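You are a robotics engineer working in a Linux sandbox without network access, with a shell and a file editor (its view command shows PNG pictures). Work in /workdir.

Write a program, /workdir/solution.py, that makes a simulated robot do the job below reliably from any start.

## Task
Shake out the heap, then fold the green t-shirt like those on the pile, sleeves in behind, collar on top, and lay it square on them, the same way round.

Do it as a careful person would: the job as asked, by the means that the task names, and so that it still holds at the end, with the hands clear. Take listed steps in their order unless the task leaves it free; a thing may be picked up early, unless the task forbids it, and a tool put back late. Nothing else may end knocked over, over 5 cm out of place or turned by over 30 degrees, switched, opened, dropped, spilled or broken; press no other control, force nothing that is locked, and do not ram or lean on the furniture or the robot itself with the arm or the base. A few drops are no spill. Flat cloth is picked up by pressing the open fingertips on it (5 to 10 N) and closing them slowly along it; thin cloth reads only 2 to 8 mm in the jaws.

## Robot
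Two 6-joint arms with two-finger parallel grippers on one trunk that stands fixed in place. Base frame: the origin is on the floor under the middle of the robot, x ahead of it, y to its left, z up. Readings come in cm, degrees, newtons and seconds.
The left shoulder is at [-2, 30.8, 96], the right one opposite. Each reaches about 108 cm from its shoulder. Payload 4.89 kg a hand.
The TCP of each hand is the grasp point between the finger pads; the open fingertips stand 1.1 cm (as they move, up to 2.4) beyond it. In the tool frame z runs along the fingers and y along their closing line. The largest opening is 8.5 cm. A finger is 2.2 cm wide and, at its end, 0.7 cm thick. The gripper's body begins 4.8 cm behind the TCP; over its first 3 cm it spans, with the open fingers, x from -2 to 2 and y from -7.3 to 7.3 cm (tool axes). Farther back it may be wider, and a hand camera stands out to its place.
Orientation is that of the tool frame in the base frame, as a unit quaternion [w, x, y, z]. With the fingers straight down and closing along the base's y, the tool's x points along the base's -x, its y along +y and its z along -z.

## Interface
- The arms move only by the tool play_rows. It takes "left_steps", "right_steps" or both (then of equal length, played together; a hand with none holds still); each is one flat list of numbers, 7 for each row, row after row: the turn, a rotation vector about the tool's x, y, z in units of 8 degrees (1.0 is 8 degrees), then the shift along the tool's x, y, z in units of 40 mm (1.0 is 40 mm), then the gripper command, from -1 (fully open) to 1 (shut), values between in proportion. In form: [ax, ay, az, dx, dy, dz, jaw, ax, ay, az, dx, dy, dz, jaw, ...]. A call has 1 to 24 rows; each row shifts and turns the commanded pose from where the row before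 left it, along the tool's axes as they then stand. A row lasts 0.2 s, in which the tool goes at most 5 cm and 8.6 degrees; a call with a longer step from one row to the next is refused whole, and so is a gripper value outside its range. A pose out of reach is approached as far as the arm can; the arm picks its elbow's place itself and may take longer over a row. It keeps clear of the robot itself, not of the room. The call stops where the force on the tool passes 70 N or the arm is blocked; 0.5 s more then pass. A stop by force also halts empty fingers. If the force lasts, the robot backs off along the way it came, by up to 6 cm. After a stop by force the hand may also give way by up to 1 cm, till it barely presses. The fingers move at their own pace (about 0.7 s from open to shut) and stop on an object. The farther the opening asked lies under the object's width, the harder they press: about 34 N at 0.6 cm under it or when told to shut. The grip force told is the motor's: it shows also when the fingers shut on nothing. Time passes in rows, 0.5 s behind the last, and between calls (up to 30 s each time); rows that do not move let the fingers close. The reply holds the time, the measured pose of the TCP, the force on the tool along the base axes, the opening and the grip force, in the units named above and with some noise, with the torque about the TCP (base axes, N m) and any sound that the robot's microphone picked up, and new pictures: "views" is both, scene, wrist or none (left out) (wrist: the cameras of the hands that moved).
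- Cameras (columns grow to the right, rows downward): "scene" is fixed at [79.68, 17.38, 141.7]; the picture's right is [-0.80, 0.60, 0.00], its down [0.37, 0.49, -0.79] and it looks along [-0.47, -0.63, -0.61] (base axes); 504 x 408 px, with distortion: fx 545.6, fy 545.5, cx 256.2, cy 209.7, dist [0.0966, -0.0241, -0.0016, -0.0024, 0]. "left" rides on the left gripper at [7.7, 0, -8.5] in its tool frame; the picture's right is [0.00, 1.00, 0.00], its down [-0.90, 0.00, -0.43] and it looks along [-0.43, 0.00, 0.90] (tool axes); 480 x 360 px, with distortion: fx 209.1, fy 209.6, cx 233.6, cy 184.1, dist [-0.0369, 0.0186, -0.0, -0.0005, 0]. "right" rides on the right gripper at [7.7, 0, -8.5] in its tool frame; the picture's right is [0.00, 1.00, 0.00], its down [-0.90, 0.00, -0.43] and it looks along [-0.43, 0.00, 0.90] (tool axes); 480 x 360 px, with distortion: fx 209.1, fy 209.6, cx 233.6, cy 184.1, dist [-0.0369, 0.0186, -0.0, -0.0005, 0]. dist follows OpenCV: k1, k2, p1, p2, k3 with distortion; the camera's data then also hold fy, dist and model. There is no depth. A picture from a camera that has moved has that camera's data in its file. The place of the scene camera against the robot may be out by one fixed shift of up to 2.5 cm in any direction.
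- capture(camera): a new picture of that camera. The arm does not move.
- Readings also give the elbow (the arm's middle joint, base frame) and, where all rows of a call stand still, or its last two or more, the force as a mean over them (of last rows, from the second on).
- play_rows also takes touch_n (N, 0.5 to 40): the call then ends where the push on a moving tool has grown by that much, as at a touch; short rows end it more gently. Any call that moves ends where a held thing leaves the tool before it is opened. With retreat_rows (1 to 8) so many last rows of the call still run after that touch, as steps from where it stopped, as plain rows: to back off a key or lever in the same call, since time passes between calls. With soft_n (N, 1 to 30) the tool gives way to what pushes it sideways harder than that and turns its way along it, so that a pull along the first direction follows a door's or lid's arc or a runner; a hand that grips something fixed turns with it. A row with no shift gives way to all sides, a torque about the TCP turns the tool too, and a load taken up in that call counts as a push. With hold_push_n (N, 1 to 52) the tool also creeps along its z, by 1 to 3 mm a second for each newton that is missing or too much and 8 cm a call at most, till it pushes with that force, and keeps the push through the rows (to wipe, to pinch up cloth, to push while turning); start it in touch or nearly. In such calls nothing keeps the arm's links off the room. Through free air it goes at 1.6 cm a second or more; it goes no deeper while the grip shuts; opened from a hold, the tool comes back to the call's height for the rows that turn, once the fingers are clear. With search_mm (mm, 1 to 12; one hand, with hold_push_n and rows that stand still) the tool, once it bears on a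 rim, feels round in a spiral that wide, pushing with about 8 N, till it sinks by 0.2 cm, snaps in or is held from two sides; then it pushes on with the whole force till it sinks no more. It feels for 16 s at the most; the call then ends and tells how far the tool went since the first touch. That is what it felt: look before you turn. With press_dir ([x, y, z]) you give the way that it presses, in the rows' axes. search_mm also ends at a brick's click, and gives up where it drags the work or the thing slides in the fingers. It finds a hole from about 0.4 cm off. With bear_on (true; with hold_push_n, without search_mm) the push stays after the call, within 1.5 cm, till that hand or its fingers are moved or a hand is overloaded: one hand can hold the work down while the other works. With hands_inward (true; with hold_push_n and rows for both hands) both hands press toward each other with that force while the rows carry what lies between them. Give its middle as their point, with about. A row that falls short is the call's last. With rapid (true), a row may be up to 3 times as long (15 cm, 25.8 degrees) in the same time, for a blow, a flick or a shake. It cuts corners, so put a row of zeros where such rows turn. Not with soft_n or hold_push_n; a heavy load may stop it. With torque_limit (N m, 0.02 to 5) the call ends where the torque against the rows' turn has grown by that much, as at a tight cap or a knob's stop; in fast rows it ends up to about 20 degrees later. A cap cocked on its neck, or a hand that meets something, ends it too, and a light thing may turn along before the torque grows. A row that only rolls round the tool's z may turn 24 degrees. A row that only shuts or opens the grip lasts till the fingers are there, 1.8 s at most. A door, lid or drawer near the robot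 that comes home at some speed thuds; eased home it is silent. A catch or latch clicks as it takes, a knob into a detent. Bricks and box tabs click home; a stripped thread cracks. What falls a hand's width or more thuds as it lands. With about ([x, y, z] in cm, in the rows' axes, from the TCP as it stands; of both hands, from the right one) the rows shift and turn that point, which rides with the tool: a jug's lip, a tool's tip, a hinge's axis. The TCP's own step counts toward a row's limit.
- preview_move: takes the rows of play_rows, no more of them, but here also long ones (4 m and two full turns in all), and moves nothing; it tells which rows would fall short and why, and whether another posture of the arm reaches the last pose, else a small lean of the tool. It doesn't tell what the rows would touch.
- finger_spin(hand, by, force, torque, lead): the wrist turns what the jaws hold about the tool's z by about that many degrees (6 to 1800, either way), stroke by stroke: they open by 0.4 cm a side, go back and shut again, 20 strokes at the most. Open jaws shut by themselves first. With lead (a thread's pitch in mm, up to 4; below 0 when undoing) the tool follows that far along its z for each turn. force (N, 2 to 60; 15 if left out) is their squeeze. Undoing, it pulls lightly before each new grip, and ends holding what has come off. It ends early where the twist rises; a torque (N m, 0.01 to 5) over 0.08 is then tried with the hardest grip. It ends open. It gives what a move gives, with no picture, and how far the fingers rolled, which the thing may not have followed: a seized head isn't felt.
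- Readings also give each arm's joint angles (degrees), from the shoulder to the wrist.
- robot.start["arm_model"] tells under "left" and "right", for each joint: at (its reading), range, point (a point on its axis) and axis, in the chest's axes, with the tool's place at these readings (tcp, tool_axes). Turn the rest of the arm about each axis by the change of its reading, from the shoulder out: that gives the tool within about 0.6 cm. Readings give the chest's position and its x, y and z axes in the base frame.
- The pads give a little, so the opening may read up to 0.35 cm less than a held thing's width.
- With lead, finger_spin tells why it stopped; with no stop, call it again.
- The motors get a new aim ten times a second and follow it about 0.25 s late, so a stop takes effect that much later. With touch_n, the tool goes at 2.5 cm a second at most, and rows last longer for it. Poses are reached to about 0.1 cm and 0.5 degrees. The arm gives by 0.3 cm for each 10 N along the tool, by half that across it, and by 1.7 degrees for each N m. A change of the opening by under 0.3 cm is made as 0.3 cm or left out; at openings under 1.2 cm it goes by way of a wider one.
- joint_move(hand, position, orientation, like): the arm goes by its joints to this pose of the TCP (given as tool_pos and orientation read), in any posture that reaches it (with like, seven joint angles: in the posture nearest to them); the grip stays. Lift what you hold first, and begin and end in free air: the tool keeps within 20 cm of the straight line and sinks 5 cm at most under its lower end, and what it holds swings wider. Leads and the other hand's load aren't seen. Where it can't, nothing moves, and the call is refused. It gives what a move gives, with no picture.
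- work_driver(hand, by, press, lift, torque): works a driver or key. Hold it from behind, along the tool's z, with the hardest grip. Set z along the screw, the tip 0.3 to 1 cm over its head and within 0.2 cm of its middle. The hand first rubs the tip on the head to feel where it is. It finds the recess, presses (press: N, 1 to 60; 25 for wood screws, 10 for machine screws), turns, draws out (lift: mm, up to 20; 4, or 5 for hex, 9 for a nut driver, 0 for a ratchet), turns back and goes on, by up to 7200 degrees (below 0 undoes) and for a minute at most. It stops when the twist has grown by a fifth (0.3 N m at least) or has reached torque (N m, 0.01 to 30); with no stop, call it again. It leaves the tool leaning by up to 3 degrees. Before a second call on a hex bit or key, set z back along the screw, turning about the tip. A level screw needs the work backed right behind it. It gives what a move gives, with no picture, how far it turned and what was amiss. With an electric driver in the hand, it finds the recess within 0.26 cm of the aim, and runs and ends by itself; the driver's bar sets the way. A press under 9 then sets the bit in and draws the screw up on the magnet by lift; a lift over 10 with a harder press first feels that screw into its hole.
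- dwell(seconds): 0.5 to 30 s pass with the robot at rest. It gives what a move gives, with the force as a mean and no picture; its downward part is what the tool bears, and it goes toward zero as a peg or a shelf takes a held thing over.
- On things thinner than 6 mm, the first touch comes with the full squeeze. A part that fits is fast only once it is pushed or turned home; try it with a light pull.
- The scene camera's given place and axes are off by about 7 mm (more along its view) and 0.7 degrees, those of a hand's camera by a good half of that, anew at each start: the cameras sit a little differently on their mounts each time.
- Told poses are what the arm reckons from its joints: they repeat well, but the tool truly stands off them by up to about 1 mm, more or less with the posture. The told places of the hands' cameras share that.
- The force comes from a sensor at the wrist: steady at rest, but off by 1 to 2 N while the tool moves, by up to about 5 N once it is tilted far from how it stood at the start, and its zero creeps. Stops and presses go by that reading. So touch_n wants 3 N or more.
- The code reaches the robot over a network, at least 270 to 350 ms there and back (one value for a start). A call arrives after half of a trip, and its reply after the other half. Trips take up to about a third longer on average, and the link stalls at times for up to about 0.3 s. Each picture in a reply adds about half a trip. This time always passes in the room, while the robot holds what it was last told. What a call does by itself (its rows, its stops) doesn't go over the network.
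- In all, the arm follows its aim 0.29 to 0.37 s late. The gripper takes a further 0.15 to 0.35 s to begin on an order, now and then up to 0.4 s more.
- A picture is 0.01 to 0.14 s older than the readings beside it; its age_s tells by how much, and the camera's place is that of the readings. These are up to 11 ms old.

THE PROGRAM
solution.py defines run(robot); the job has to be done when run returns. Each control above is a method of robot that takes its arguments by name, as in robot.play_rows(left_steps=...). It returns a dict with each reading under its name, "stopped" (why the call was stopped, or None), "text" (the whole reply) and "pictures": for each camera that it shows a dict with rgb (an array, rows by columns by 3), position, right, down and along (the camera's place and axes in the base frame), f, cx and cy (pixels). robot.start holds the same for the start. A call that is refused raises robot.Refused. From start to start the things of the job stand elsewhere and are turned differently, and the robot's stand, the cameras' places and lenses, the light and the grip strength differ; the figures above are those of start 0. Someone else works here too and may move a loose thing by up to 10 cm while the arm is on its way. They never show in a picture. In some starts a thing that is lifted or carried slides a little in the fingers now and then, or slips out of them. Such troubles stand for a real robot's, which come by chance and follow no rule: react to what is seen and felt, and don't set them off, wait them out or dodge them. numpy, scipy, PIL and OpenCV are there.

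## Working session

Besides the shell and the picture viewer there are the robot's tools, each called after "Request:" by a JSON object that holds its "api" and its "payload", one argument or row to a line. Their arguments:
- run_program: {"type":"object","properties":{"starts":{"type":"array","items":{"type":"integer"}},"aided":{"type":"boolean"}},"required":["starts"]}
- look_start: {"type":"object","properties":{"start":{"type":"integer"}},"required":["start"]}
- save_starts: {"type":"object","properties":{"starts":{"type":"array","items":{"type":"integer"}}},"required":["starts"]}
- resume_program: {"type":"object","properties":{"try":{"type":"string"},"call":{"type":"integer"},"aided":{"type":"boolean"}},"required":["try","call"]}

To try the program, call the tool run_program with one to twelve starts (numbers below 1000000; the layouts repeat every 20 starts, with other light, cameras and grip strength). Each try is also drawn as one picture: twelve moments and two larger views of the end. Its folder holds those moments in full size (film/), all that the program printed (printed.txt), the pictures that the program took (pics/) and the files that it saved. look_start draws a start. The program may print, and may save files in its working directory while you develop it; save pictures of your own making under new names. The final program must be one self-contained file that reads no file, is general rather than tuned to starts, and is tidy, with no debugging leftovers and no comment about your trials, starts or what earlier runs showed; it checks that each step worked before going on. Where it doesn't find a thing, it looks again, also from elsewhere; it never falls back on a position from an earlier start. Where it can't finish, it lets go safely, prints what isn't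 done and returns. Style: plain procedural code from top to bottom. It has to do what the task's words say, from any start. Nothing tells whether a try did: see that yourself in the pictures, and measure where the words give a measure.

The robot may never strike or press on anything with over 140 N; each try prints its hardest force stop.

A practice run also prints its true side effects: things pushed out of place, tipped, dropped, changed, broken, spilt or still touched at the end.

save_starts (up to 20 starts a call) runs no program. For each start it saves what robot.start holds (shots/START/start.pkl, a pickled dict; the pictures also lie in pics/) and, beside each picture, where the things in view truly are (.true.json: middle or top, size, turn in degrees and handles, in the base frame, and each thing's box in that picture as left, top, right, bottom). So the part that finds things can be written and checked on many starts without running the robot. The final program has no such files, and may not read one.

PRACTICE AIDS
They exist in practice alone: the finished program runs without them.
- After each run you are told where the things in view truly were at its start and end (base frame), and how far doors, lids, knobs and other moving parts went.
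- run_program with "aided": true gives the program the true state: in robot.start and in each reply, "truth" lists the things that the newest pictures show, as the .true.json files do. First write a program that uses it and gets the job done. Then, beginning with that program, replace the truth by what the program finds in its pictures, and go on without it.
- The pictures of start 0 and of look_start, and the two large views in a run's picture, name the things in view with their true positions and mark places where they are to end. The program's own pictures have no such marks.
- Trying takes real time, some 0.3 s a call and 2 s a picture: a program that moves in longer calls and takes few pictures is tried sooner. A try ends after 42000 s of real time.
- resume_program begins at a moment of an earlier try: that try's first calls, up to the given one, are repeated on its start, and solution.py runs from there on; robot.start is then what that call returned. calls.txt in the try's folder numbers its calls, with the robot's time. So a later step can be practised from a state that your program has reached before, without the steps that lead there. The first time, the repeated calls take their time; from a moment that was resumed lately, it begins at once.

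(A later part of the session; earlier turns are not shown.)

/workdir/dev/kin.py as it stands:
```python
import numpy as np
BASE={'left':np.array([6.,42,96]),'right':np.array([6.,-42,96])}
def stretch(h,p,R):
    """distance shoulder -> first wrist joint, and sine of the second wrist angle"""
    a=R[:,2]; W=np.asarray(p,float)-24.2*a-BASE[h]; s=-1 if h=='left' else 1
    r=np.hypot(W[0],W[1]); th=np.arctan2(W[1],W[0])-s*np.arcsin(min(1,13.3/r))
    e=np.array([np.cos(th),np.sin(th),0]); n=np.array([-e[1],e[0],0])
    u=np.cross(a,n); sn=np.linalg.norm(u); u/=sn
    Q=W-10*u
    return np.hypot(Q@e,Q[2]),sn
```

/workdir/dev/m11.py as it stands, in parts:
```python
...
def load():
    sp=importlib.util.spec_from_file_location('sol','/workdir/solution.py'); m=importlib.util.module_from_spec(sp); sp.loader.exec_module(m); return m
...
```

```bash
cd /workdir; cat src/e_fold.py
```

```text
# ---------------------------------------------------------------- the shirt

def hem_line():
    """Where the hem is to lie while the shirt is spread across the table, collar to the left."""
    return max(room['right_edge'] + 2, -31)


def work_pose():
    """Where the pile is to stand for the last fold: collar to the right, where both hands reach all of it."""
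    y = max(hem_line() + 54, 41)
    x = ARM_BASE['right'][0] + np.sqrt(max(101 ** 2 - (y - 11 - ARM_BASE['right'][1]) ** 2, 0)) - 19
    return np.array([max(room['near_edge'] + 17, np.clip(x, 48, 52)), y, -90])


def make_room():
    """Turn the pile and slide it to the left until the spread shirt fits beside it."""
    if not slide_pile((work_pose()[0], hem_line() + 90, -90), (3, 2.5, 8)):
        raise Mishap('there is no room to spread the shirt')


def find_shirt():
    """A picture that shows the loose shirt on the table, its patch and the cells in view; None if there is none."""
    for xy in (room['shirt'], (58, hem_line() + 15), (58, hem_line() + 55)):
        picture = look('left', xy, 64)
        mask, seen = shirt_patch(picture)
        if mask is not None:
            room['shirt'] = MAP[mask].mean(axis=0)
            return picture, mask, seen
    return None


def lifting_side(picture, mask, neck, angle):
    """The side of a lying shirt, 1 for left of its collar, with the sleeve from which it falls open print up."""
    z = room['table'] + 0.7
    face_up = print_on(picture, z, mask)[0] > 12 or fit_collar(creases(picture, z), neck, angle, 1.5)[0] > 0.75
    return -1 if face_up else 1


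def find_corner():
    """Where to take the shirt up: at the tip of the fitting sleeve if it lies spread, else at an outermost corner."""
    found = find_shirt()
    if not found:
        raise Mishap('the shirt is not in sight')
    picture, mask, seen = found
    bias = 0.4 * toward(room['end'])
    if mask.sum() * CELL ** 2 > 1300:
        neck, angle, _, share = fit_shoulders(mask, seen)
        tip = neck + frame(angle) @ (SLEEVE_TIP[1], SLEEVE_TIP[0] * lifting_side(picture, mask, neck, angle))
        log('  spread', neck, angle, share, lifting_side(picture, mask, neck, angle), tip)    #DBG
        if share > 0.75 and (mask & near(tip, 8)).any():
            bias = 4 * unit(tip - room['shirt'])
    corner = outermost(mask, room['shirt'], bias)
    mask, _ = shirt_patch(look('left', corner, 40))
    if mask is None:
        raise Mishap('the shirt is no longer where it was')
    return outermost(mask & near(corner, 15), room['shirt'], bias)


def shake_out():
    """Lift the shirt by a corner, shake it, take its lowest corner as well and shake it spread out."""
    corner = find_corner()
    T = tshow('corner'); log('CORNER', corner, corner - np.array(T['own_corners'][2][:2]) if T else None)    #DBG
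    pinch({'left': (corner, 0)})
    top = np.array([62, max(hem_line() + 26, 5)])
    left_yaw, right_yaw = bearing('left', top), bearing('right', top)
    viewpoints = [place('right', top - (0, 5) - 26 * toward(yaw), 37, yaw, 60) for yaw in right_yaw + (-25, 30, 0)]
    move(left=[place('left', corner, 21, 0), place('left', (60, hem_line() + 26), 56, 0),
               place('left', top, 97, left_yaw, 80)], right=[pose('right'), pose('right'), viewpoints[0]])
    show('high')    #DBG
    for lean, above, beyond in ((62, 2, 2.7), (85, 3, 4), (85, 4, 8)):
        shake(['left'], 14, 2)
        now['reading'] = now['robot'].dwell(seconds=1)
        pictures = []
        for viewpoint in viewpoints:
            move(right=[viewpoint])
            pictures.append(snap('right'))
        tip = lowest_tip(pictures, pose('left')[0])
        T = tshow('hang'); log('TIP', tip, tip - np.array(T['own_corners'][0]) if T and tip is not None else None)    #DBG
        if tip is None:
            continue
        grasp = tool(right_yaw, lean)
        approach = [eased('right', tip + above * UP + depth * grasp[:, 2], grasp) for depth in (-12, beyond)]
        move(step=3, right=approach)
        set_jaws({'right': SHUT})
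        tighten(['right'])
        show('air grasp')    #DBG
        if holding('right'):
            break
        move(opening=OPEN, right=[approach[0], viewpoints[0]])
    room['end'] = 45 if holding('right') else 225    # which end of a heap to favour next time
    check_hold(HANDS)

    half = np.linalg.norm(pose('left')[0] - pose('right')[0]) / 2
    start, end = (pose('left')[0] + pose('right')[0]) / 2, point((52, hem_line() + 22), room['table'] + 58)
    ways = {hand: [] for hand in HANDS}
    for share in (1 / 3, 2 / 3, 1):
        arm = np.array([0, *toward(90 * (1 - share))]) * (half - (1 if share == 1 else 3))
        for hand, yaw, lean in (('left', left_yaw * (1 - share), 80 - 40 * share),
                                ('right', right_yaw * (1 - share) + 90 * share, 70 - 30 * share)):
            position = start + (end - start) * share + SIDE[hand] * arm
            ways[hand].append(eased(hand, position, tool(yaw, lean, bearing(hand, position))))
    move(**ways)
    show('spread')    #DBG
    shake(HANDS, 10, 1)


def lay_diagonal():
    """Lay the spread shirt down away from the robot; the right hand keeps the hem.
    Gives the neck's place and the way the collar points."""
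    x = max(room['near_edge'] + 4, 37)
    track = [(0, 49), (16.5, 32), (33, 17), (44.7, 10)]
    move(step=3.5, **{hand: [place(hand, (x + out, pose(hand)[0][1]), height, yaw) for out, height in track]
                      for hand, yaw in (('left', 0), ('right', 90))})
    check_hold(HANDS)
    release(['left'], 3)
    room['shirt'] = np.array([x + 17, hem_line() + 34])
    picture = look('left', room['shirt'], 58)
    mask, seen = shirt_patch(picture)
    if mask is None:
        raise Mishap('the shirt is not in sight')
    neck, angle, side, share = fit_shoulders(mask, seen)
    T = tshow('diag'); log('DIAG', neck, angle, side, share, neck - np.array(T['neck'][:2]) if T else None)    #DBG
    if share > 0.75 and side == lifting_side(picture, mask, neck, angle):
        release(['right'], 3)
        raise Mishap('the shirt has fallen open the wrong way round')
    if share < 0.75 or side < 0 or abs(wrap(angle - 137)) > 30:
        raise Mishap('the shirt has not fallen open')
    return neck, angle


def ends_of(middle, angle, half, leans=(0, 0)):
    """The spots of both hands on a line that runs at an angle from the right hand to the left, wrists apart."""
    return {hand: (middle + SIDE[hand] * half * toward(angle), max(angle, 15) + 90 + 90 * SIDE[hand],
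                   lean, -90 * SIDE[hand]) for hand, lean in zip(HANDS, leans)}


def line_between(left, right):
    return (left[:2] + right[:2]) / 2, wrap(angle_of(left - right), 90), np.linalg.norm((left - right)[:2]) / 2


def held_line():
    return line_between(pose('left')[0], pose('right')[0])


def carry(stations, half, step, leans=(0, 0), tilt=0):
    """Carry the line between the hands through stations of (middle, angle, height), its left end up by the tilt."""
    ways = {hand: [] for hand in HANDS}
    half, rise = half * toward(tilt)
    for middle, angle, height in stations:
        for hand, (xy, *stance) in ends_of(np.asarray(middle, float), angle, half, leans).items():
            ways[hand].append(place(hand, xy, height + SIDE[hand] * rise, *stance))
    move(step=step, turn=7, **ways)
    check_hold(HANDS)


def lay_flat(neck, angle):
    """Take the end of the free shoulder as well as the hem, and lay the shirt open toward the robot."""
    shoulder, yaw, half = neck + frame(angle) @ (-7.2, 21.5), wrap(angle - 180), 28.75
    pinch({'left': (shoulder, yaw)})
    x, y = max(room['near_edge'] + 3, min(37, room['walls'][0] - 63)), hem_line() + 1 + half
    hem = pose('right')[0][:2]
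    move(left=[place('left', shoulder, 22, yaw), place('left', (shoulder + (70, y + half)) / 2, 48, (yaw - 90) / 2),
               place('left', (70, y + half - 2), 64, -90)],
         right=[place('right', hem, 28, 90), place('right', (hem + (70, y - half)) / 2, 50, 90),
                place('right', (70, y - half), 64, 90)])
    carry([((70, y), 90, 64)], half, 1)
    show('side hold')    #DBG
    shake(HANDS, 4, 2)
    out = min(60, room['walls'][0] - 4 - x)
    while out > 45 and not all(in_reach(hand, (x + out, y + sign * half), 60, -90 * sign)
                               for hand, sign in SIDE.items()):
        out -= 1
    track = [(out, 63), (out, 59), (out - 10, 52), (out / 2, out / 2 + 1), (8, 8.5), (0, 3.2)]
    carry([((x + dx, y), 90, height) for dx, height in track], half, 3.5)
    release(HANDS, 3)
    log('out', out)    #DBG
    room['shirt'] = np.array([x + 24, y + 7])


def see_front(height):
    """The patch of the shirt that lies face up on the table, its neck and the way its collar points."""
    for shift in (0, 8):
        picture = look('left', room['shirt'] + (0, shift), height - shift)
        mask, _ = shirt_patch(picture)
        front = mask is not None and front_of(picture, room['table'] + 1, mask)
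        T = tshow('front'); log('FRONT', front, now.get('share'), front[0] - np.array(T['neck'][:2]) if T and front else None)    #DBG
        if front:
            return mask, *front
    raise Mishap('the shirt does not show its print and collar')


def fold_across():
    """Pinch both sides of the open shirt half way up and lift them, so that the lower half hangs behind.
    Turn it collar to the right and lay it down folded."""
    mask, neck, angle = see_front(66)
    down = -SHIRT_LENGTH / 2 - 0.7
    far, close = span(mask, neck, angle, 1, down)
    log('FLAT', far, close, [span(mask, neck, angle, 0, v) for v in (-16, 0, 16)])    #DBG
    if not (-27 < far < -18 and 18 < close < 27):
        raise Mishap('the shirt does not lie open')
    ends = [neck + frame(angle) @ (down, across) for across in (far + 2.5, close - 2.5)]
    move(left=[place('left', ends[0], 30, -90)])
    pinch(ends_of(*line_between(*ends)))
    start, first, half = held_line()
    fold, last = np.array([max(room['near_edge'] + 22.5, 55), max(hem_line() + 32, 19)]), 175
    ahead = toward(last + 90)
    lifted = start + (2, -3)
    carry([(start + (1, -1), first + 4, 9), (start + (2, -2), first + 14, 24), (lifted, first + 30, 41)],
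          half, 3, (10, 25))
    half += np.clip(20.5 - half, 0.2, 0.8)
    carry([(lifted + (fold + 38 * ahead - lifted) * share, first + 30 + (last - first - 30) * share, 41)
           for share in np.arange(1, 7) / 6], half, 3.5, (15, 15))
    now['reading'] = now['robot'].dwell(seconds=1)
    show('cross hang'); snap('scene'); tshow('cross hang')    #DBG
    track = [(38, 36), (28.5, 27), (19, 18), (9.5, 9), (3, 4.5), (0, 3.2)]
    carry([(fold + out * ahead, last, height) for out, height in track], half, 2.5, (25, 0))
    release(HANDS)
    room['shirt'] = fold + 18 * ahead
    park('right')


def find_fold_line():
    """On the half-folded shirt: the neck, the way the collar points and the length from the neck to the fold."""
    mask, neck, angle = see_front(56)
    length = -span(mask, neck, angle, 0, -12)[0]
    room['clear'] = MAP[mask][:, 1].max() + 0.5
    log('HALF', [span(mask, neck, angle, 0, v) for v in (-18, -12, 0, 12, 18)], span(mask, neck, angle, 1, -30), 'clear', room['clear'])    #DBG
    if abs(length - room['size'][0]) > 2.5 or abs(wrap(angle + 90)) > 15:
        raise Mishap('the cross fold has not come out right')
    return neck, angle, length


def bring_pile():
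    """Slide the pile up to the half-folded shirt. Where someone has shifted it, it belongs that much farther on."""
    before = room['pile']['middle']
    find_pile()
    if np.linalg.norm(room['pile']['middle'] - before) > 2.5:
        room['home'][:2] += room['pile']['middle'] - before
        log('PILE SHIFTED', room['pile']['middle'] - before)    #DBG
    if not slide_pile((work_pose()[0], room['clear'] + room['size'][0] / 2 + 3.5, -90), (2.8, 2.2, 8)):
        raise Mishap('the pile could not be brought within reach')


def pinch_fold_line(neck, angle, length):
    """Pinch the half-folded shirt through all layers at both ends of the line on which its near side is to fold."""
    half_width = room['size'][1] / 2
    fold = neck + frame(angle) @ (2.2 - length, 0.95 - half_width)
    move(left=[place('left', fold, 30, -90)])
    for attempt in range(3):    # each pinch gathers some cloth, so the next lies farther out as well as farther down
        down = min(-3, SHIRT_LENGTH - 2 * length - 1.9) - 1.5 * attempt
        spots = ends_of(*line_between(fold, neck + frame(angle) @ (down, 0.5 - half_width - 1.8 * attempt)))
        pinch({hand: spot for hand, spot in spots.items() if not holding(hand)}, 7)
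        if gap('right') > max(0.46, 0.6 - 0.006 * squeeze('right')):    # thick enough to hold the hem as well
            return
        release(['right'], 7)
    raise Mishap('the shoulder and the hem could not be pinched together')


def fold_sides(neck, angle, length):
    """Lift the half-folded shirt by one side's fold line, so that this side hangs behind, and lay it
    on the pile in a Z, so that the other side ends up behind too."""
    pinch_fold_line(neck, angle, length)
    start, first, half = held_line()
    pile, base = room['pile'], room['pile_top'] - room['table']
    along = length / 2 + 0.3 + (start - neck) @ toward(angle)
    inset = room['size'][1] / 2 - 3.1
    turn = room['size'][1] / 2 + inset + 1.4
    away, last, leans = toward(first - 90), pile['angle'] + 180, (15, 15)

    def over_pile(out, height, tilt=0):
        shift = along + height * np.sin(np.radians(tilt)), out - inset
        return pile['middle'] + frame(pile['angle']) @ shift, last + tilt, base + height

    carry([(start + 5 * away, first, 13), (start + 14 * away, first, 36)], half, 3.5, leans)
    room['loaded'] = True
    half += 0.4
    carry([(start + 20 * away, first, base + 56), over_pile(2 * turn - 51, 56, TILT)], half, 3.5, leans, TILT)
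    now['reading'] = now['robot'].dwell(seconds=1)
    show('over'); snap('scene'); tshow('over')    #DBG
    carry([over_pile(2 * turn + 1.9 - height, height, TILT) for height in (46, 36, turn + 3)], half, 2.5, leans, TILT)
    carry([over_pile(turn + 1.9, turn)], half, 2.5, leans)
    carry([over_pile(turn - 6.1, turn - 1), over_pile(6, 8), over_pile(0, 4.3)], half, 2.5, leans)
    show('laid')    #DBG
    release(HANDS, drift=7)
    room['clear'] = room['right_edge']
    park('right')


def inspect():
    """Make sure that the shirt lies smooth and square on the pile, its collar in the middle on top."""
    pile, z = room['pile'], room['pile_top'] + 2
    picture = look('left', pile['middle'], 56)
    found = patches((green_map(picture, z - 1) > 0.5) & within(pile, 15))
    front = found and front_of(picture, z, found[0])
    tshow('stacked'); log('STACK', front, now.get('share'), pile_truth())    #DBG
    look('left', pile['middle'] + (0, 30), 28); move(left=[place('left', pile['middle'] + (0, 30), 35, 0)])    #DBG
    if not front:
        raise Mishap('the collar does not show on top of the folded shirt')
    neck = (front[0] - pile['middle']) @ frame(pile['angle']) - (room['size'][0] / 2, 0)
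    beyond = np.abs((MAP[found[0]] - pile['middle']) @ frame(pile['angle'])).max(axis=0) - room['size'] / 2
    rough = ((np.abs(creases(picture, z)) > 0.07) & (depth_in(found[0]) > 2.5)).sum() * CELL ** 2
    local = (MAP[found[0]] - pile['middle']) @ frame(pile['angle']); log('   neck', neck, 'turn', wrap(front[1] - pile['angle']), 'out', local.min(axis=0) + room['size'] / 2, local.max(axis=0) - room['size'] / 2, 'rough', rough)    #DBG
    if np.abs(neck).max() > 2.5 or abs(wrap(front[1] - pile['angle'])) > 7 or beyond.max() > 3 or rough > 15:
        raise Mishap('the folded shirt does not lie smooth and square on the pile')


# ---------------------------------------------------------------- starting afresh

def put_down(hand):
    """Lay the shirt that hangs from a hand on the bare table, so that the part held comes to lie outermost."""
    start = np.array([max(room['near_edge'] + 18, 48), hem_line() + 12])
    end = np.array([min(room['near_edge'] + 52, 74), min(hem_line() + 45, room['pile']['middle'][1] - 32, 25)])
    here = pose(hand)[0]
    stations = [(here, max(here[2] - room['table'], 45)), ((here[:2] + start) / 2, 72), (start, 72),
                (start, np.linalg.norm(end - start) + 4), (end, 4)]
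    move(**{hand: [place(hand, xy, height, bearing(hand, xy)) for xy, height in stations]})
    room['shirt'] = (start + end) / 2


def lift_off(hand):
    if now[hand] == SHUT or pose(hand)[0][2] < room['table'] + 20:
        release([hand], max(now[hand], 3))


def outcome(step, *arguments):
    """Run a step. Gives what went wrong in it, or None."""
    try:
        step(*arguments)
    except (Mishap, now['robot'].Refused) as mishap:
        show('MISHAP ' + step.__name__ + ': ' + str(mishap)); snap('scene'); tshow()    #DBG
        return str(mishap)
    return None


def let_go():
    """Put down what the hands still hold, by the right hand if it can be, and take them out of the way."""
    keeper = next((hand for hand in HANDS[::-1] if holding(hand)), None)
    for hand in sorted(HANDS, key=lambda hand: hand == keeper):
        for step in [put_down] * (hand == keeper) + [lift_off, park]:
            trouble = outcome(step, hand) and outcome(step, hand)
            if trouble:
                print(f'The {hand} hand did not get clear: {trouble}.')


def free_pile():
    """Take the shirt off the pile if it has come to lie on it or against it, and see where both then are."""
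    for _ in range(3):
        found = find_shirt()
        if found and not (found[1] & within(room['pile'], 4.5)).any():
            room['clear'], room['loaded'] = MAP[found[1]][:, 1].max() + 0.5, False
            find_pile()
            return
        if found:
            pinch({'left': (outermost(found[1], room['pile']['middle'], np.zeros(2)), 0)})
        elif room['loaded']:
            shoulder = room['pile']['middle'] + frame(room['pile']['angle']) @ (room['size'] * (0.4, -0.4))
            pinch({'left': (shoulder, 0)}, height=feel(shoulder, room['pile_top'] + 12) - room['table'])
        else:
            raise Mishap('the shirt is not in sight')
        let_go()
    raise Mishap('the shirt could not be taken off the pile')


# ---------------------------------------------------------------- the job

def fold_shirt():
    make_room()
    shake_out()
    lay_flat(*lay_diagonal())
    fold_across()
    fold_line = find_fold_line()
    bring_pile()
    fold_sides(*fold_line)
    inspect()


def return_pile():
    room['clear'] = min(room['clear'], room['home'][1] - 45)
    if not slide_pile(room['home'], (1.9, 1.9, 7)):
        raise Mishap('the pile is not back in its place')
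    park('left')


def trouble_in(*steps):
    """Run the steps; if one of them fails, let go safely and tell why."""
    for step in steps:
        trouble = outcome(step)
        if trouble:
            let_go()
            return trouble
    return None


def run(robot):
    now.update(robot=robot, reading=robot.start, left=OPEN, right=OPEN)
    room.update(table=75.0, walls=np.array([95.0, 100.0]), right_edge=-25.0, loaded=False, end=45)
    trouble = trouble_in(survey) and trouble_in(survey)
    if trouble:
        print(f'Nothing is done: {trouble}.')
        return
    trouble = trouble_in(let_go, fold_shirt)
    for _ in range(10):
        if not trouble or now['reading']['t'] > PATIENCE:
            break
        trouble = trouble_in(free_pile, fold_shirt)
    if trouble:
        print(f'The shirt is not folded neatly on the pile: {trouble}.')
    trouble = trouble_in(return_pile) and trouble_in(find_pile, return_pile)
    if trouble:
        print(f'The pile is not back where it stood: {trouble}.')
    show('END')    #DBG
```

```bash
cd /workdir; cat dev/c6.py; echo ----; cat dev/p2.py; echo ----; cat src/dbg.py; cat dev/build.sh dev/mock.sh; grep -h -E "DIAG|SURVEY" runs/025_start743/log.txt runs/025_start911/log.txt runs/025_start816/log.txt runs/025_start773/log.txt | cut -c1-330; ls runs/026_start17 shots/17/pics 2>/dev/null
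```

```text
import sys,warnings; sys.path.insert(0,'/workdir/dev'); warnings.simplefilter('ignore')
from c5 import *
exec(SRC)
room.update(table=74,pile_top=78.8,right_edge=20,near_edge=35,walls=np.array([115,173]),size=np.array([34.5,27.3]))
P={'left':(np.array([48,62,116.]),tool(-60)),'right':(np.array([48,-35,116.]),tool(90))}
pose=lambda h:P[h]
def st(tag,middle,angle,height,half,leans=(0,0),tilt=0):
    half,rise=half*toward(tilt)
    for h,(xy,*s) in ends_of(np.array(middle,float),angle,half,leans).items(): P[h]=place(h,xy,height+SIDE[h]*rise,*s)
    G=L['gaps'](L['links']('left',*P['left'])[0],L['links']('right',*P['right'])[0])-T; i=G.argmin()
    print('%-12s'%tag,'margin %5.1f %-18s'%(G.min(),N[i//11]+'-'+N[i%11]),*['%s (%3.0f,%3.0f,%2.0f) lean %2.0f roll %4.0f strain %.1f |'%(h[0],*(P[h][0]-(0,0,74)),np.degrees(np.arccos(min(1,-P[h][1][2,2]))),posture(h,P[h][0],P[h][1][None])[3][0],strain(h,P[h][0],P[h][1][None])[0]) for h in P])
if __name__=='__main__':
    for y in (41,43):
        s=np.array([60.,y]); st('x pinch',s,0,8,19.5); st('x pinch',s,0,2.7,19.5)
        for d,a,h in (((1,-1),4,9),((2,-2),14,24),((2,-3),30,41)): st('lift',s+d,a,h,19.5,(10,25))
    for fold,last,side in (((69.7,42.8),120,-1),((72,44),114,-1),((83,45),92,1)):
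        print(fold,last); fold=np.array(fold); ah=toward(last+90); l=s+(2,-3)
        for k in (1,2,3,4): st('turn',l+(fold+38*ah-l)*k/4,30+(last-30)*k/4,41,20.3,(15,15))
        for o,h in ((38,36),(19,18),(0,3.2)): st('lay',fold+o*ah,last,h,20.3,(25,0))
        neck=fold+32.5*ah; a=last+92; m,f,hf=line_between(neck+frame(a)@(-32.3,12.7*side),neck+frame(a)@(-5.4,13.2*side))
        st('pinch',m,f,8,hf); st('pinch',m,f,2.7,hf); aw=toward(f-90)
        for o,da,h in ((5,0,13),(10,0,24),(14,0,36)): st('lift',m+o*aw,f+da,h,hf,(15,15))
        for o,da,h in ((5,5,13),(10,15,24),(14,25,36)): st('lift turn',m+o*aw,f+da,h,hf,(15,15))
----
import sys,os,numpy as np,collections,time
src=open('/workdir/dev/final.sh').read()
exec(''.join(l for f in ('a_head','b_vision','c_motion','d_pile','e_fold') for l in open(f'/workdir/src/{f}.py') if '#DBG' not in l))
LAYS={0:(50.5,28.8,12,-50,23,-37.7),1:(63.9,58.4,15,-20,33.2,-8.1),2:(62.9,55.9,-13,-20.1,33,-9.2),3:(49.7,80,13,0,23.3,19.2),4:(56.2,52.7,-4,-25,28.2,-4),5:(49.9,24.9,-7,-50.2,23.2,-36.8),6:(58.7,66.9,-10,-15,28,3),7:(51.3,64.1,-1,-15.2,23,6.7),8:(55.5,65.9,-6,-10,28.4,9.3),9:(47.1,56,11,-25,18,-4.8),10:(54.4,64.9,-18,-10,23,11),11:(45.7,70.2,-8,-5.2,18.2,13.3),12:(59.1,38.8,17,-35,28.2,-19.6),13:(67.8,44.6,14,-35.1,38.2,-20.5),14:(46.9,49.2,-1,-25,18.1,-4.2),15:(57.9,67.2,20,-15.1,28.1,7.2),16:(65.3,61.5,-19,-15.1,38,-1),18:(50.4,46.6,10,-30,23.1,-12.3),19:(44.2,64.1,5,-14.8,18.2,-.6)}
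E=np.load('/workdir/dev/pusherr.npy')[:,3:]; E=E[np.abs(E/(1,1,3)).max(1)<4]
np.set_printoptions(precision=1,suppress=True)
N=int(sys.argv[1]); SHIFT=float(os.environ.get('SHIFT',0)); GAIN=float(os.environ.get('GAIN',1.3))
for k in map(int,sys.argv[2:]):
    v=LAYS[k]; fails=collections.Counter(); cnt=[]; over=0; t0=time.time()
    for n in range(N):
        rng=np.random.default_rng(1000*k+n); a=rng.uniform(0,7)
        P=np.array(v[:3])+rng.normal(size=3)*(.7,.6,.5)+SHIFT*np.array([np.cos(a),np.sin(a),0]); P[0]=max(P[0],v[4]+17)
        room.clear(); room.update(table=74,right_edge=v[3]+rng.normal()*.45,near_edge=v[4]+rng.normal()*.45,clear=v[5]+18+rng.normal()*.7,size=np.array([34.4,27.3])+rng.normal(size=2)*.3,home=P.copy(),loaded=False)
        room['walls']=TABLE_SIZE+(room['near_edge'],room['right_edge']); room['pile']={'middle':P[:2],'angle':P[2]}; trace=[P]
        def push(here,stop):
            global over
            q=stop+E[rng.integers(len(E))]*GAIN; trace.append(q)
            over=max(over,v[4]-(q[0]-19*abs(np.cos(np.radians(q[2])))-15.5*abs(np.sin(np.radians(q[2]))))); return q
        measure_pile=lambda e:e; park=lambda h:0
        try:
            ph='room'; make_room()
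            room['clear']=max(hem_line()+33,15)+3+rng.normal()*.5
            ph='bring'; bring_pile(); room['clear']=room['right_edge']
            ph='return'; return_pile(); cnt.append(len(trace)-1)
        except Mishap:
            fails[ph]+=1
            if fails[ph]<3: print('   ',k,ph,*trace[-4:],len(trace))
    print(k,dict(fails),'pushes %.1f max %d'%(np.mean(cnt),max(cnt)) if cnt else '','overhang %.1f'%over,'%.1fs'%((time.time()-t0)/N),flush=True)
----

# debugging
np.set_printoptions(precision=2, suppress=True)
def log(*a):
    with open('log.txt','a') as f: print(*[round(float(x),2) if isinstance(x,(float,np.floating)) else ({k:(round(float(v),2) if isinstance(v,(float,np.floating)) else v) for k,v in x.items()} if isinstance(x,dict) else x) for x in a],file=f)
def show(tag=''):
    r=now['reading']
    log(tag,'t',r['t'],*[f"| {h[0]} {r[h+'_tool_pos']} F{r[h+'_wrist_force']} gap {r[h+'_finger_gap']} g {r[h+'_grasp_force']} j {r[h+'_joint angles'][-1]}" for h in HANDS])
_snap=snap
def snap(hand):
    r=now['robot'].capture(camera=hand); now['truth']=r.get('truth') or []
    return r['pictures'][hand]
def truth():
    for t in now.get('truth',[]):
        if 'neck' in t: return t
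def tshow(tag=''):
    t=truth()
    if t: log('   T',tag,'own',t['own_corners'],'neck',t['neck'],'open',t['lies_open'],'top',t['top_z'],'corners',t.get('corners'))
    return t
def pile_truth():
    P=[t for t in now.get('truth',[]) if t['name'].startswith('folded')]
    if P:
        t=max(P,key=lambda t:t['centre'][2]); return t['centre'],t['yaw']+90
#!/bin/sh
cd /workdir && cat src/a_head.py src/b_vision.py src/c_motion.py src/d_pile.py src/e_fold.py src/dbg.py $1 > solution.py
#!/bin/sh
cd /workdir; M=$1; shift
echo "$@" | tr ' ' '\n' | OMP_NUM_THREADS=1 OPENBLAS_NUM_THREADS=1 xargs -P 2 -I{} sh -c "python3 dev/$M.py {} > /tmp/mock_{}.txt 2>&1"
for k in "$@"; do cut -c1-230 /tmp/mock_$k.txt; done
SURVEY {'table': 73.93, 'walls': array([103.96, 153.09]), 'right_edge': 0.09, 'loaded': False, 'pile': {'middle': array([49.51, 79.48]), 'angle': np.float64(13.238622602587615), 'size': array([33.92, 27.15]), 'fullness': np.float64(0.9824093785191097)}, 'shirt': array([56.21, 20.34]), 'pile_top': 78.69, 'near_edge': 23.96, 'clea
SURVEY {'table': 73.96, 'walls': array([ 97.7 , 147.86]), 'right_edge': -5.14, 'loaded': False, 'pile': {'middle': array([44.63, 70.49]), 'angle': np.float64(-8.282388435659653), 'size': array([35.11, 28.03]), 'fullness': np.float64(0.988654592297825)}, 'shirt': array([60.2 , 13.36]), 'pile_top': 78.65, 'near_edge': 17.7, 'clear
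DIAG [51.21 41.01] 137.77 1 1.0 [0.21 0.71]
DIAG [60.54 52.38] 127.91 1 0.65 [-4.16 36.38]
DIAG [51.53 39.98] 139.09 1 1.0 [-0.27 -0.02]
SURVEY {'table': 73.98, 'walls': array([117.98, 137.64]), 'right_edge': -15.36, 'loaded': False, 'pile': {'middle': array([64.51, 61.18]), 'angle': np.float64(-18.03492746815298), 'size': array([34.28, 27.49]), 'fullness': np.float64(0.9827041984867622)}, 'shirt': array([70.48, -1.36]), 'pile_top': 78.73, 'near_edge': 37.98, 'cl
DIAG [57.49 30.46] 138.58 1 1.0 [ 0.99 -0.14]
DIAG [91.17 19.21] 4.02 -1 0.53 [  6.47 -15.99]
DIAG [ 81.59 -22.08] 250.18 -1 0.68 [ 1.19 -0.28]
DIAG [61.11  6.57] 180.97 -1 0.58 [-25.29 -32.63]
DIAG [88.4  41.18] 105.14 1 0.7 [12.8  57.78]
DIAG [58.64 31.97] 135.04 1 0.95 [ 0.34 -0.43]
SURVEY {'table': 73.98, 'walls': array([118.5 , 117.54]), 'right_edge': -35.46, 'loaded': False, 'pile': {'middle': array([67.1 , 44.49]), 'angle': np.float64(14.749474924104907), 'size': array([34.38, 27.6 ]), 'fullness': np.float64(0.9827127701281368)}, 'shirt': array([ 77.25, -19.46]), 'pile_top': 78.75, 'near_edge': 38.5, 'c
DIAG [59.98 15.75] 135.18 1 1.0 [1.08 0.65]
DIAG [ 54.96 -10.94] 180.42 -1 0.54 [-22.54 -35.04]
DIAG [ 58.01 -31.32] 226.19 -1 0.96 [0.91 0.38]
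runs/026_start17:
pics

shots/17/pics:
000_left.json
000_left.png
000_left.true.json
000_right.json
000_right.png
000_right.true.json
000_scene.json
000_scene.png
000_scene.true.json
```

Request:
{"api": "look_start", "payload": {
  "start": 17
}}

```text
t: 0.0
left_tool_pos: [55.97, 53.87, 102.89]
left_orientation: [0.0, 0.0, 1.0, 0.0]
left_wrist_force: [0.0, 0.0, 0.0]
left_moment: [0.0, 0.0, 0.0]
left_finger_gap: 8.53
left_grasp_force: 0.0
left_joint angles: [-28.5, 2.8, 0.0, 104.0, 106.8, 90.0, -28.5]
left_elbow: [8.19, 42.41, 138.39]
right_tool_pos: [47.01, 5.92, 111.24]
right_orientation: [0.0, -0.001, 1.0, 0.0]
right_wrist_force: [0.0, 0.0, 0.0]
right_moment: [0.0, 0.0, 0.0]
right_finger_gap: 8.53
right_grasp_force: 0.1
right_joint angles: [37.2, 17.0, 0.0, 74.7, 91.7, 90.0, 37.1]
right_elbow: [15.48, -33.88, 136.59]
chest position: [-0.01, -0.01, 95.99]
chest axes: [[1.0, 0.0, 0.0], [0.0, 1.0, 0.0], [0.0, 0.0, 1.0]]
pictures: runs/032_start17/pics/000_scene.png, runs/032_start17/pics/000_right.png, runs/032_start17/pics/000_left.png
```

View /workdir/runs/032_start17/pics/000_scene.png

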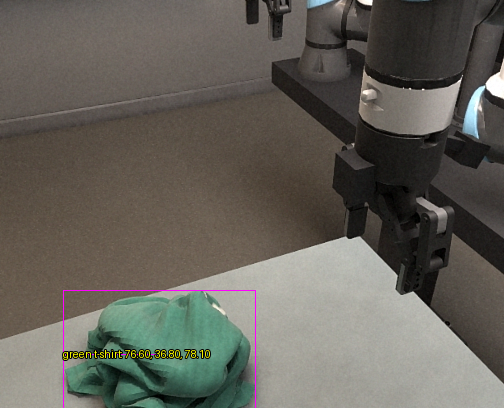

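```bash
cd /workdir; cat shots/17/pics/000_scene.true.json | python3 -c "
import json,sys
for t in json.load(sys.stdin): print(t)" | cut -c1-500; grep -A3 -E "T (diag|front|cross)" runs/025_start911/log.txt | cut -c1-330 | head -40; cat dev/m11.py
```

```text
time_s
things
   T diag own [[82.2, -19.9, 84.5], [57.9, 12.3, 74.1], [84.2, 57.5, 74.5], [38.4, 5.7, 74.9]] neck [51.0, 40.3, 74.2] open 0.67 top 86.9 corners [[38.3, 3.2, 74.6], [82.2, -19.9, 84.5], [86.5, 57.0, 74.6], [54.2, 47.5, 74.2]]
DIAG [51.21 41.01] 137.77 1 1.0 [0.21 0.71]
pinched t 149.6 | l [42.0, 20.09, 76.58] F[-0.2, -1.9, 7.4] gap 0.36 g 10.8 j -29.3 | r [81.7, -16.63, 83.96] F[-0.5, 0.4, -0.4] gap 0.36 g 25.7 j -81.1
side hold t 156.2 | l [70.0, 55.41, 137.97] F[-0.2, -0.7, -2.1] gap 0.32 g 9.7 j -115.4 | r [70.04, -2.12, 137.84] F[-0.8, 0.4, -1.3] gap 0.32 g 26.2 j -68.7
--
   T front own [[33.4, -5.4, 74.2], [68.8, -4.3, 74.2], [91.4, 46.1, 74.3], [44.7, 48.5, 74.1]] neck [56.1, 60.3, 74.2] open 0.85 top 77.2 corners [[33.6, 56.2, 75.1], [32.7, -5.6, 75.1], [71.4, -6.0, 75.2], [91.4, 46.1, 74.3]]
FRONT (array([55.46, 60.93]), np.float64(88.33210901917283)) (np.float64(1.0), np.float64(0.4), np.float32(51.815826)) [-0.64  0.63]
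FLAT -23.05 21.77 [(np.float64(-66.4660992661129), np.float64(-1.978873047719276)), (np.float64(-64.67547325595115), np.float64(-0.4017585221359416)), (np.float64(-62.94305940180896), np.float64(-2.1169261807457884))]
pinched t 188.7 | l [75.12, 26.77, 76.61] F[-0.4, -0.7, 6.3] gap 0.41 g 26.9 j -163.3 | r [35.17, 28.09, 76.77] F[0.3, 0.1, 7.3] gap 0.53 g 26.9 j 42.2
--
   T cross hang own [[72.3, -1.3, 81.9], [30.5, -5.3, 82.1], [22.6, -3.6, 91.2], [72.5, -9.6, 90.0]] neck [51.1, -8.8, 80.3] open 0.12 top 114.3 corners [[23.0, -1.3, 91.9], [25.4, -11.0, 91.4], [72.6, -15.5, 87.3], [73.2, -2.0, 81.7]]
   T front own [[79.3, -1.2, 74.2], [31.4, 0.7, 74.2], [28.5, 18.0, 74.1], [74.9, 8.0, 74.5]] neck [53.8, -1.5, 74.4] open 0.47 top 77.5 corners [[31.9, 31.7, 75.1], [31.4, 0.7, 74.2], [79.3, -1.2, 74.2], [78.3, 28.9, 75.6]]
FRONT (array([53.67, -1.1 ]), np.float64(-91.62260269454254)) (np.float64(1.0), np.float64(0.075), np.float32(49.98548)) [-0.13  0.4 ]
HALF [(np.float64(-33.380555856498205), np.float64(-1.3155182103428524)), (np.float64(-33.55045170154233), np.float64(-0.02141048948683518)), (np.float64(-33.64034363602762), np.float64(0.138597331630812)), (np.float64(-33.23043605930703), np.float64(-0.41569914634284705)), (np.float64(-32.87221641897125), np.float64(-0.58559499
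MISHAP fold_shirt: forced t 224.1 | l [59.51, 12.0, 120.28] F[-0.5, 0.1, 0.2] gap 8.52 g 0.0 j 15.3 | r [47.96, -34.85, 116.21] F[-0.4, 0.0, -0.3] gap 8.52 g 0.1 j -8.4
--
   T diag own [[63.4, 46.4, 74.2], [41.2, 17.5, 74.9], [82.4, -11.9, 85.6], [66.5, 48.5, 75.2]] neck [64.7, 16.0, 74.2] open 0.49 top 86.7 corners [[54.8, 51.4, 75.4], [41.2, 17.5, 74.9], [82.1, -12.3, 84.4], [82.2, 49.8, 77.2]]
DIAG [60.54 52.38] 127.91 1 0.65 [-4.16 36.38]
MISHAP fold_shirt: the shirt has not fallen open t 307.9 | l [60.1, 30.94, 122.17] F[0.0, 0.5, 0.5] gap 8.52 g 0.1 j -2.3 | r [81.71, -9.98, 83.86] F[-0.7, -0.8, -0.8] gap 0.24 g 27.1 j -76.7
   T  own [[63.4, 46.4, 74.2], [41.2, 17.5, 74.9], [82.4, -11.9, 85.6], [66.5, 48.5, 75.2]] neck [64.7, 16.0, 74.2] open 0.49 top 86.7 corners [[54.8, 51.4, 75.4], [41.2, 17.5, 74.9], [82.1, -12.3, 84.4], [82.2, 49.8, 77.2]]
--
   T diag own [[81.6, -20.3, 83.7], [52.3, 11.8, 74.7], [82.3, 56.5, 77.7], [39.5, 4.1, 74.3]] neck [51.8, 40.0, 74.2] open 0.63 top 86.2 corners [[39.9, 1.6, 74.2], [82.0, -20.4, 85.0], [82.2, 57.1, 76.2], [55.1, 47.2, 74.2]]
DIAG [51.53 39.98] 139.09 1 1.0 [-0.27 -0.02]
pinched t 418.8 | l [42.92, 19.02, 76.61] F[0.4, -0.9, 5.1] gap 0.41 g 10.1 j -27.3 | r [81.64, -18.3, 83.89] F[-0.9, -0.1, -1.0] gap 0.36 g 9.8 j -82.4
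side hold t 426.5 | l [70.0, 55.33, 137.96] F[-1.0, -1.4, -0.8] gap 0.41 g 10.2 j -115.8 | r [70.03, -2.13, 137.95] F[-1.0, 0.7, -1.4] gap 0.36 g 10.1 j -69.0
--
   T front own [[31.2, -4.3, 74.6], [66.7, 8.0, 74.2], [90.7, 49.1, 74.4], [44.7, 48.6, 74.1]] neck [54.6, 62.0, 74.2] open 0.79 top 77.1 corners [[31.2, -4.3, 74.6], [74.4, 5.7, 74.8], [90.7, 49.1, 74.4], [34.0, 57.7, 75.0]]
FRONT (array([54.06, 62.68]), np.float64(90.43493785823898)) (np.float64(0.95), np.float64(0.3), np.float32(50.965584)) [-0.54  0.68]
FLAT -23.44 20.32 [(np.float64(-59.79522245705529), np.float64(-2.5411786894264723)), (np.float64(-61.935087770455645), np.float64(-0.41977991771860995)), (np.float64(-60.5503830962313), np.float64(-2.3096524341798528))]
slack t 461.5 | l [75.37, 29.26, 76.63] F[-0.4, -0.6, 6.8] gap 0.32 g 26.5 j -164.9 | r [36.51, 29.16, 76.75] F[-0.3, 0.3, 7.9] gap 0.68 g 5.3 j 41.6
--
   T cross hang own [[75.4, -5.5, 80.5], [31.7, -2.7, 83.0], [25.8, -3.8, 89.9], [72.3, -9.7, 90.1]] neck [53.5, -8.7, 80.0] open 0.11 top 114.4 corners [[26.2, -11.3, 91.3], [77.1, -12.3, 90.1], [75.4, -5.5, 80.5], [26.9, -1.9, 91.1]]
   T front own [[78.3, -1.7, 74.2], [35.9, 5.9, 74.2], [29.9, 16.0, 74.1], [75.1, 7.5, 74.5]] neck [55.6, -2.1, 74.2] open 0.49 top 77.1 corners [[31.8, 30.9, 75.1], [29.5, 6.8, 75.0], [78.4, -1.8, 75.5], [78.3, 29.3, 74.7]]
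FRONT (array([55.16, -1.86]), np.float64(-90.11764630894584)) (np.float64(1.0), np.float64(0.3), np.float32(49.121445)) [-0.44  0.24]
HALF [(np.float64(-35.32109871219751), np.float64(-3.0706533683553854)), (np.float64(-35.08341912321691), np.float64(-0.582978522490473)), (np.float64(-34.35600715826748), np.float64(-0.10453937352764155)), (np.float64(-33.38270234833308), np.float64(-0.37917861452788587)), (np.float64(-32.893483300864524), np.float64(-0.1450923
  pile {'middle': array([44.31, 88.59]), 'angle': -86.56, 'size': array([35.23, 28.02]), 'fullness': 0.99} (array([45.47, 71.22]), np.float64(-86.33011986992055)) (np.float64(1.0), np.float64(0.3), np.float32(52.368355)) ([44.8, 87.6, 77.8], -87.0)
import sys,pickle,numpy as np,json,os,importlib.util,traceback,cv2,time
from scipy.spatial.transform import Rotation as Rot
sys.path.insert(0,'/workdir/dev')
from kin import stretch,BASE
L={}; exec(open('/workdir/dev/lib.py').read()+open('/workdir/dev/lib2.py').read()+open('/workdir/dev/lib3.py').read(),L)
LAYS={0:(50.5,28.8,12,-50,23,56.3,-37.7),1:(63.9,58.4,15,-20,33.5,77.7,-8.1),2:(62.9,55.9,-13,-20.5,37.5,74.8,-9.2),3:(49.7,80,13,1,23.5,56.8,19.2),4:(56.2,52.7,-4,-25,33,71,-4),5:(49.9,24.9,-7,-50.5,23,55.5,-36.8),6:(58.7,66.9,-10,-15,28,61,3),7:(51.3,64.1,-1,-15.5,23,61.6,6.7),8:(55.5,65.9,-6,-9.5,33,71.4,9.3),9:(47.1,56,11,-25.5,18,51.3,-4.8),10:(54.4,64.9,-18,-10,25,63,11),11:(45.7,70.2,-8,-5,18.5,60.8,13.3),12:(59.1,38.8,17,-35,27.5,62.9,-19.6),13:(67.8,44.6,14,-35.5,38.5,78.5,-20.5),14:(46.9,49.2,-1,-25,18,59.5,-4.2),15:(57.9,67.2,20,-15.5,28.5,63.3,7.2),16:(65.3,61.5,-19,-15.5,38.5,71,-1),17:(60.3,98.1,-10,20,35,76.6,36.8),18:(50.4,46.6,10,-29.5,23,64.5,-12.3),19:(44.2,64.1,5,-14.5,18.5,58.2,-.6)}
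def fr(a): a=np.radians(a); return np.array([[np.cos(a),-np.sin(a)],[np.sin(a),np.cos(a)]])
HALF=[(0,0),(4,.5),(7.6,2.2),(9,.8),(21,-4.5),(37,-15.3),(29.7,-28),(24.7,-26),(24,-65.5)]
def sym(h): h=np.array(h,float)[:,::-1]; return np.vstack([h,h[::-1]*(1,-1)])
SHIRT=sym(HALF); FOLD=lambda L,W=28:sym([(0,0),(7.6,2.2),(9,.8),(W/2,-1.5),(W/2,2.2-L)])
PRINT=[np.array([(-15,-7),(-15,7),(-21,7),(-19,-7)],float),np.array([(-23,-9),(-23,9),(-25,9),(-25,-9)],float)]
class Refused(Exception): pass
class Mock:
    Refused=Refused
    def __init__(s,k,m):
        s.start=pickle.load(open(f'/workdir/shots/{k}/start.pkl','rb')); s.r=dict(s.start); s.t=0; s.n=0; s.k=k; s.m=m; s.P={}; s.J={h:-1 for h in BASE}
        for h in BASE:
            w,x,y,z=s.r[h+'_orientation']; s.P[h]=[np.array(s.r[h+'_tool_pos']),Rot.from_quat([x,y,z,w]).as_matrix()]
        s.j6={h:0 for h in BASE}; v=LAYS[k]; s.pile=[np.array(v[:2]),v[2]]; s.yr,s.xn=v[3:5]; s.onpile=False
        s.shirt=(np.array([(12*np.cos(a)*(1+.2*(i==1)),12*np.sin(a)*(1+.2*(i==1))) for i,a in enumerate(np.arange(8)*np.pi/4)]),np.array(v[5:7]),0,False)
        s.heap=s.shirt[0]; s.fail=[]
        p=s.start['pictures']['left']; u,v=np.meshgrid(np.arange(480),np.arange(360)); s.ray=np.dstack([(u-p['cx'])/p['f'],(v-p['cy'])/p['fy'],1+0*u])
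    def stack(s): return [f.name for f in traceback.extract_stack()]
    def reply(s,stopped=None):
        r=dict(s.r); s.n+=1; s.t+=.9; r['t']=round(s.t,1); r['stopped']=stopped
        for h in BASE:
            r[h+'_tool_pos']=np.round(s.P[h][0],2).tolist(); x,y,z,w=Rot.from_matrix(s.P[h][1]).as_quat(); r[h+'_orientation']=[w,x,y,z]
            r[h+'_finger_gap']=max(.6,(1-s.J[h])*4.25); r[h+'_grasp_force']=30 if s.J[h]==1 else 0
        return r
    def play_rows(s,left_steps=None,right_steps=None,rapid=False,**kw):
        warn={}; st={h:np.reshape(v,(-1,7)) for h,v in (('left',left_steps),('right',right_steps)) if v is not None}
        n={len(v) for v in st.values()}; assert len(n)==1; n=n.pop(); assert 1<=n<=24; names=s.stack(); stop=None; was=dict(s.J)
        for i in range(n):
            for h,rows in st.items():
                row=rows[i]; m=3 if rapid else 1
                assert np.linalg.norm(row[3:6])*4<=5*m and np.linalg.norm(row[:3])*8<=8.6*m and abs(row[6])<=1,row
                p,R=s.P[h]; p=p+R@row[3:6]*4; R=R@Rot.from_rotvec(row[:3]*8,degrees=True).as_matrix(); s.P[h]=[p,R]; s.J[h]=row[6]
                if 'touch_n' in kw:
                    lo=75.1+(1-row[6])*2.1*abs(R[2,1])+(4.8 if np.linalg.norm(p[:2]-s.pile[0])<10 else 0)
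                    if p[2]<lo: p[2]=lo; stop='touch'
                d,sn=stretch(h,p,R); W=p-24.2*R[:,2]-BASE[h]; r=np.hypot(*W[:2])
                if d>81.3: warn[h+' far']=max(warn.get(h+' far',(0,)),(round(d,1),np.round(p).tolist()))
                if d<18 or r<17: warn[h+' near']=(round(d,1),round(r),np.round(p))
                if sn<.35: warn[h+' sing']=(round(sn,2),np.round(p))
                th=np.arctan2(W[1],W[0])-(-1 if h=='left' else 1)*np.arcsin(min(1,13.3/r)); nn=np.array([-np.sin(th),np.cos(th),0]); u=np.cross(R[:,2],nn)
                j=np.degrees(np.arctan2(-u@R[:,1],-u@R[:,0]))
                if abs(j)>170 or abs(j-s.j6[h])>180: warn[h+' j6']=(round(j),np.round(p))
                s.j6[h]=j
            for h in st:
                K=L['links'](h,*s.P[h])[0]; w=(np.array([s.xn+80,s.yr+153])-(K[...,:2].max(1)+L['RAD'][:,None])).min(1)
                if w.min()<2: warn['wall']=min(warn.get('wall',(99,)),(round(w.min(),1),h,L['NAMES'][w.argmin()]))
            G=L['gaps'](L['links']('left',*s.P['left'])[0],L['links']('right',*s.P['right'])[0]); c=G.min()
            if c<4:
                a,b=np.unravel_index(G.argmin(),G.shape); warn['clear']=min(warn.get('clear',(99,)),(round(c,1),L['NAMES'][a],L['NAMES'][b]))
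            if stop: break
        s.t+=.2*n
        if s.fail and s.fail[0][0] in names and 'let_go' not in names:
            s.fail[0][1]=int(s.fail[0][1])-1
            if s.fail[0][1]==0: stop='injected in '+s.fail.pop(0)[0]; print('  ',stop)
        if warn: print('  start',s.k,[(f.name,f.lineno) for f in traceback.extract_stack() if 'solution' in f.filename and f.name not in ('play','move','run','carry','trouble_in','fold_shirt')][-2:],str(warn).replace("np.float64","").replace("array",""))
        if 'release' in names and any(was[h]==1 and s.J[h]<1 for h in st):
            l,r=s.P['left'][0][:2],s.P['right'][0][:2]
            if 'let_go' in names:
                h=list(st)[0]; s.shirt=(s.heap,s.P[h][0][:2]-9,0,False); s.onpile=False
            elif 'lay_diagonal' in names: s.shirt=(np.vstack([SHIRT[:8],[(-65.5,24)],SHIRT[12:]]),l+(-31.5,-14),137,True)
            elif 'lay_flat' in names: s.shirt=(np.vstack([SHIRT[:5],[(-26,23),(-65.5,23)],SHIRT[9:]]),l+(22,7.2),90,True)
            elif 'fold_across' in names:
                a=np.degrees(np.arctan2(*(l-r)[::-1]))+90; s.shirt=(sym(HALF[:8]+[(24,-34)]),(l+r)/2+fr(a)@(33.5,0),a,True)
            elif 'fold_sides' in names:
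                a=np.degrees(np.arctan2(*(l-r)[::-1]))-180; s.shirt=(FOLD(35.5),s.pile[0]+fr(s.pile[1])@(15.5,0),s.pile[1],True); s.onpile=True
        return s.reply(stop)
    def dwell(s,seconds): s.t+=seconds; return s.reply()
    def capture(s,camera):
        s.t+=.6
        if camera=='scene': return {'pictures':s.start['pictures']}
        p,R=s.P[camera]; pic=dict(s.start['pictures']['left']); pic['dist']=[0]*5
        A=np.array([[0,1,0],[-.9026,0,-.4305],[-.4305,0,.9026]])@R.T; o=p+R@(7.7,0,-8.5); pic.update(position=o,right=A[0],down=A[1],along=A[2])
        d=s.ray@A; im=np.full((360,480,3),(80,72,68),np.uint8)
        def poly(P,z,col):
            c=(np.c_[P,np.full(len(P),z)]-o)@A.T
            if (c[:,2]>1).all(): cv2.fillPoly(im,[np.round((c[:,:2]/c[:,2:]*(pic['f'],pic['fy'])+(pic['cx'],pic['cy']))*16).astype(np.int32)],col,cv2.LINE_AA,4)
        q=o+d*((74-o[2])/np.minimum(d[...,2:],-1e-3)); im[(q[...,0]>s.xn)&(q[...,0]<s.xn+80)&(q[...,1]>s.yr)&(q[...,1]<s.yr+153)]=(170,174,172)
        c,a=s.pile; poly(np.array([(1,1),(1,-1),(-1,-1),(-1,1)])*(19,15.5)@fr(a).T+c,74.9,(160,110,60))
        for P,c,a,pr,z in ((FOLD(35,27.7),c+fr(a)@(15.3,0),a,True,78),(*s.shirt,80.5 if s.onpile else 75)):
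            poly(P@fr(a).T+c,z,(75,150,122))
            for Q in PRINT*pr: poly(Q@fr(a).T+c,z+.2,(230,230,225))
        pic['rgb']=im; return {'pictures':{camera:pic}}
def load():
    sp=importlib.util.spec_from_file_location('sol','/workdir/solution.py'); m=importlib.util.module_from_spec(sp); sp.loader.exec_module(m); return m
def go(k):
    m=load(); r=Mock(k,m); ns=m.next_stop; rng=np.random.default_rng(k)
    def next_stop(here,goal):
        stop=ns(here,goal)
        if stop is None: return None
        d=stop-here+rng.normal(size=3)*(.6,.6,1.5); c=r.pile[0]+d[:2]
        if r.onpile: r.shirt=(r.shirt[0],c+fr(d[2])@(r.shirt[1]-r.pile[0]),r.shirt[2]+d[2],True)
        r.pile=[c,r.pile[1]+d[2]]; return stop
    def front_of(picture,z,mask):
        c=m.MAP[mask].mean(0)
        if np.linalg.norm(c-r.pile[0])<8: return r.pile[0]+fr(r.pile[1])@(17.4,0),m.wrap(r.pile[1])
        return (r.shirt[1],m.wrap(r.shirt[2])) if r.shirt[3] else None
    m.front_of=front_of; m.creases=lambda p,z:0*m.MAP[...,0]
    r.fail=[f.split(':') for f in os.environ.get('FAIL','').split()]
    m.PATIENCE=3000; m.next_stop=next_stop; m.lowest_tip=lambda pics,hold:hold+(-.5,-9,-76.5)
    m.run(r); print(k,'t',round(r.t),r.n,[l.strip()[:90] for l in open('log.txt') if 'MISHAP' in l or l.startswith('home')],sum('PUSH' in l for l in open('log.txt')))
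if __name__=='__main__':
    D='/tmp/m'+sys.argv[1]; os.makedirs(D,exist_ok=True); os.chdir(D)
    for k in map(int,sys.argv[1:]): open('log.txt','w'); go(k)
```

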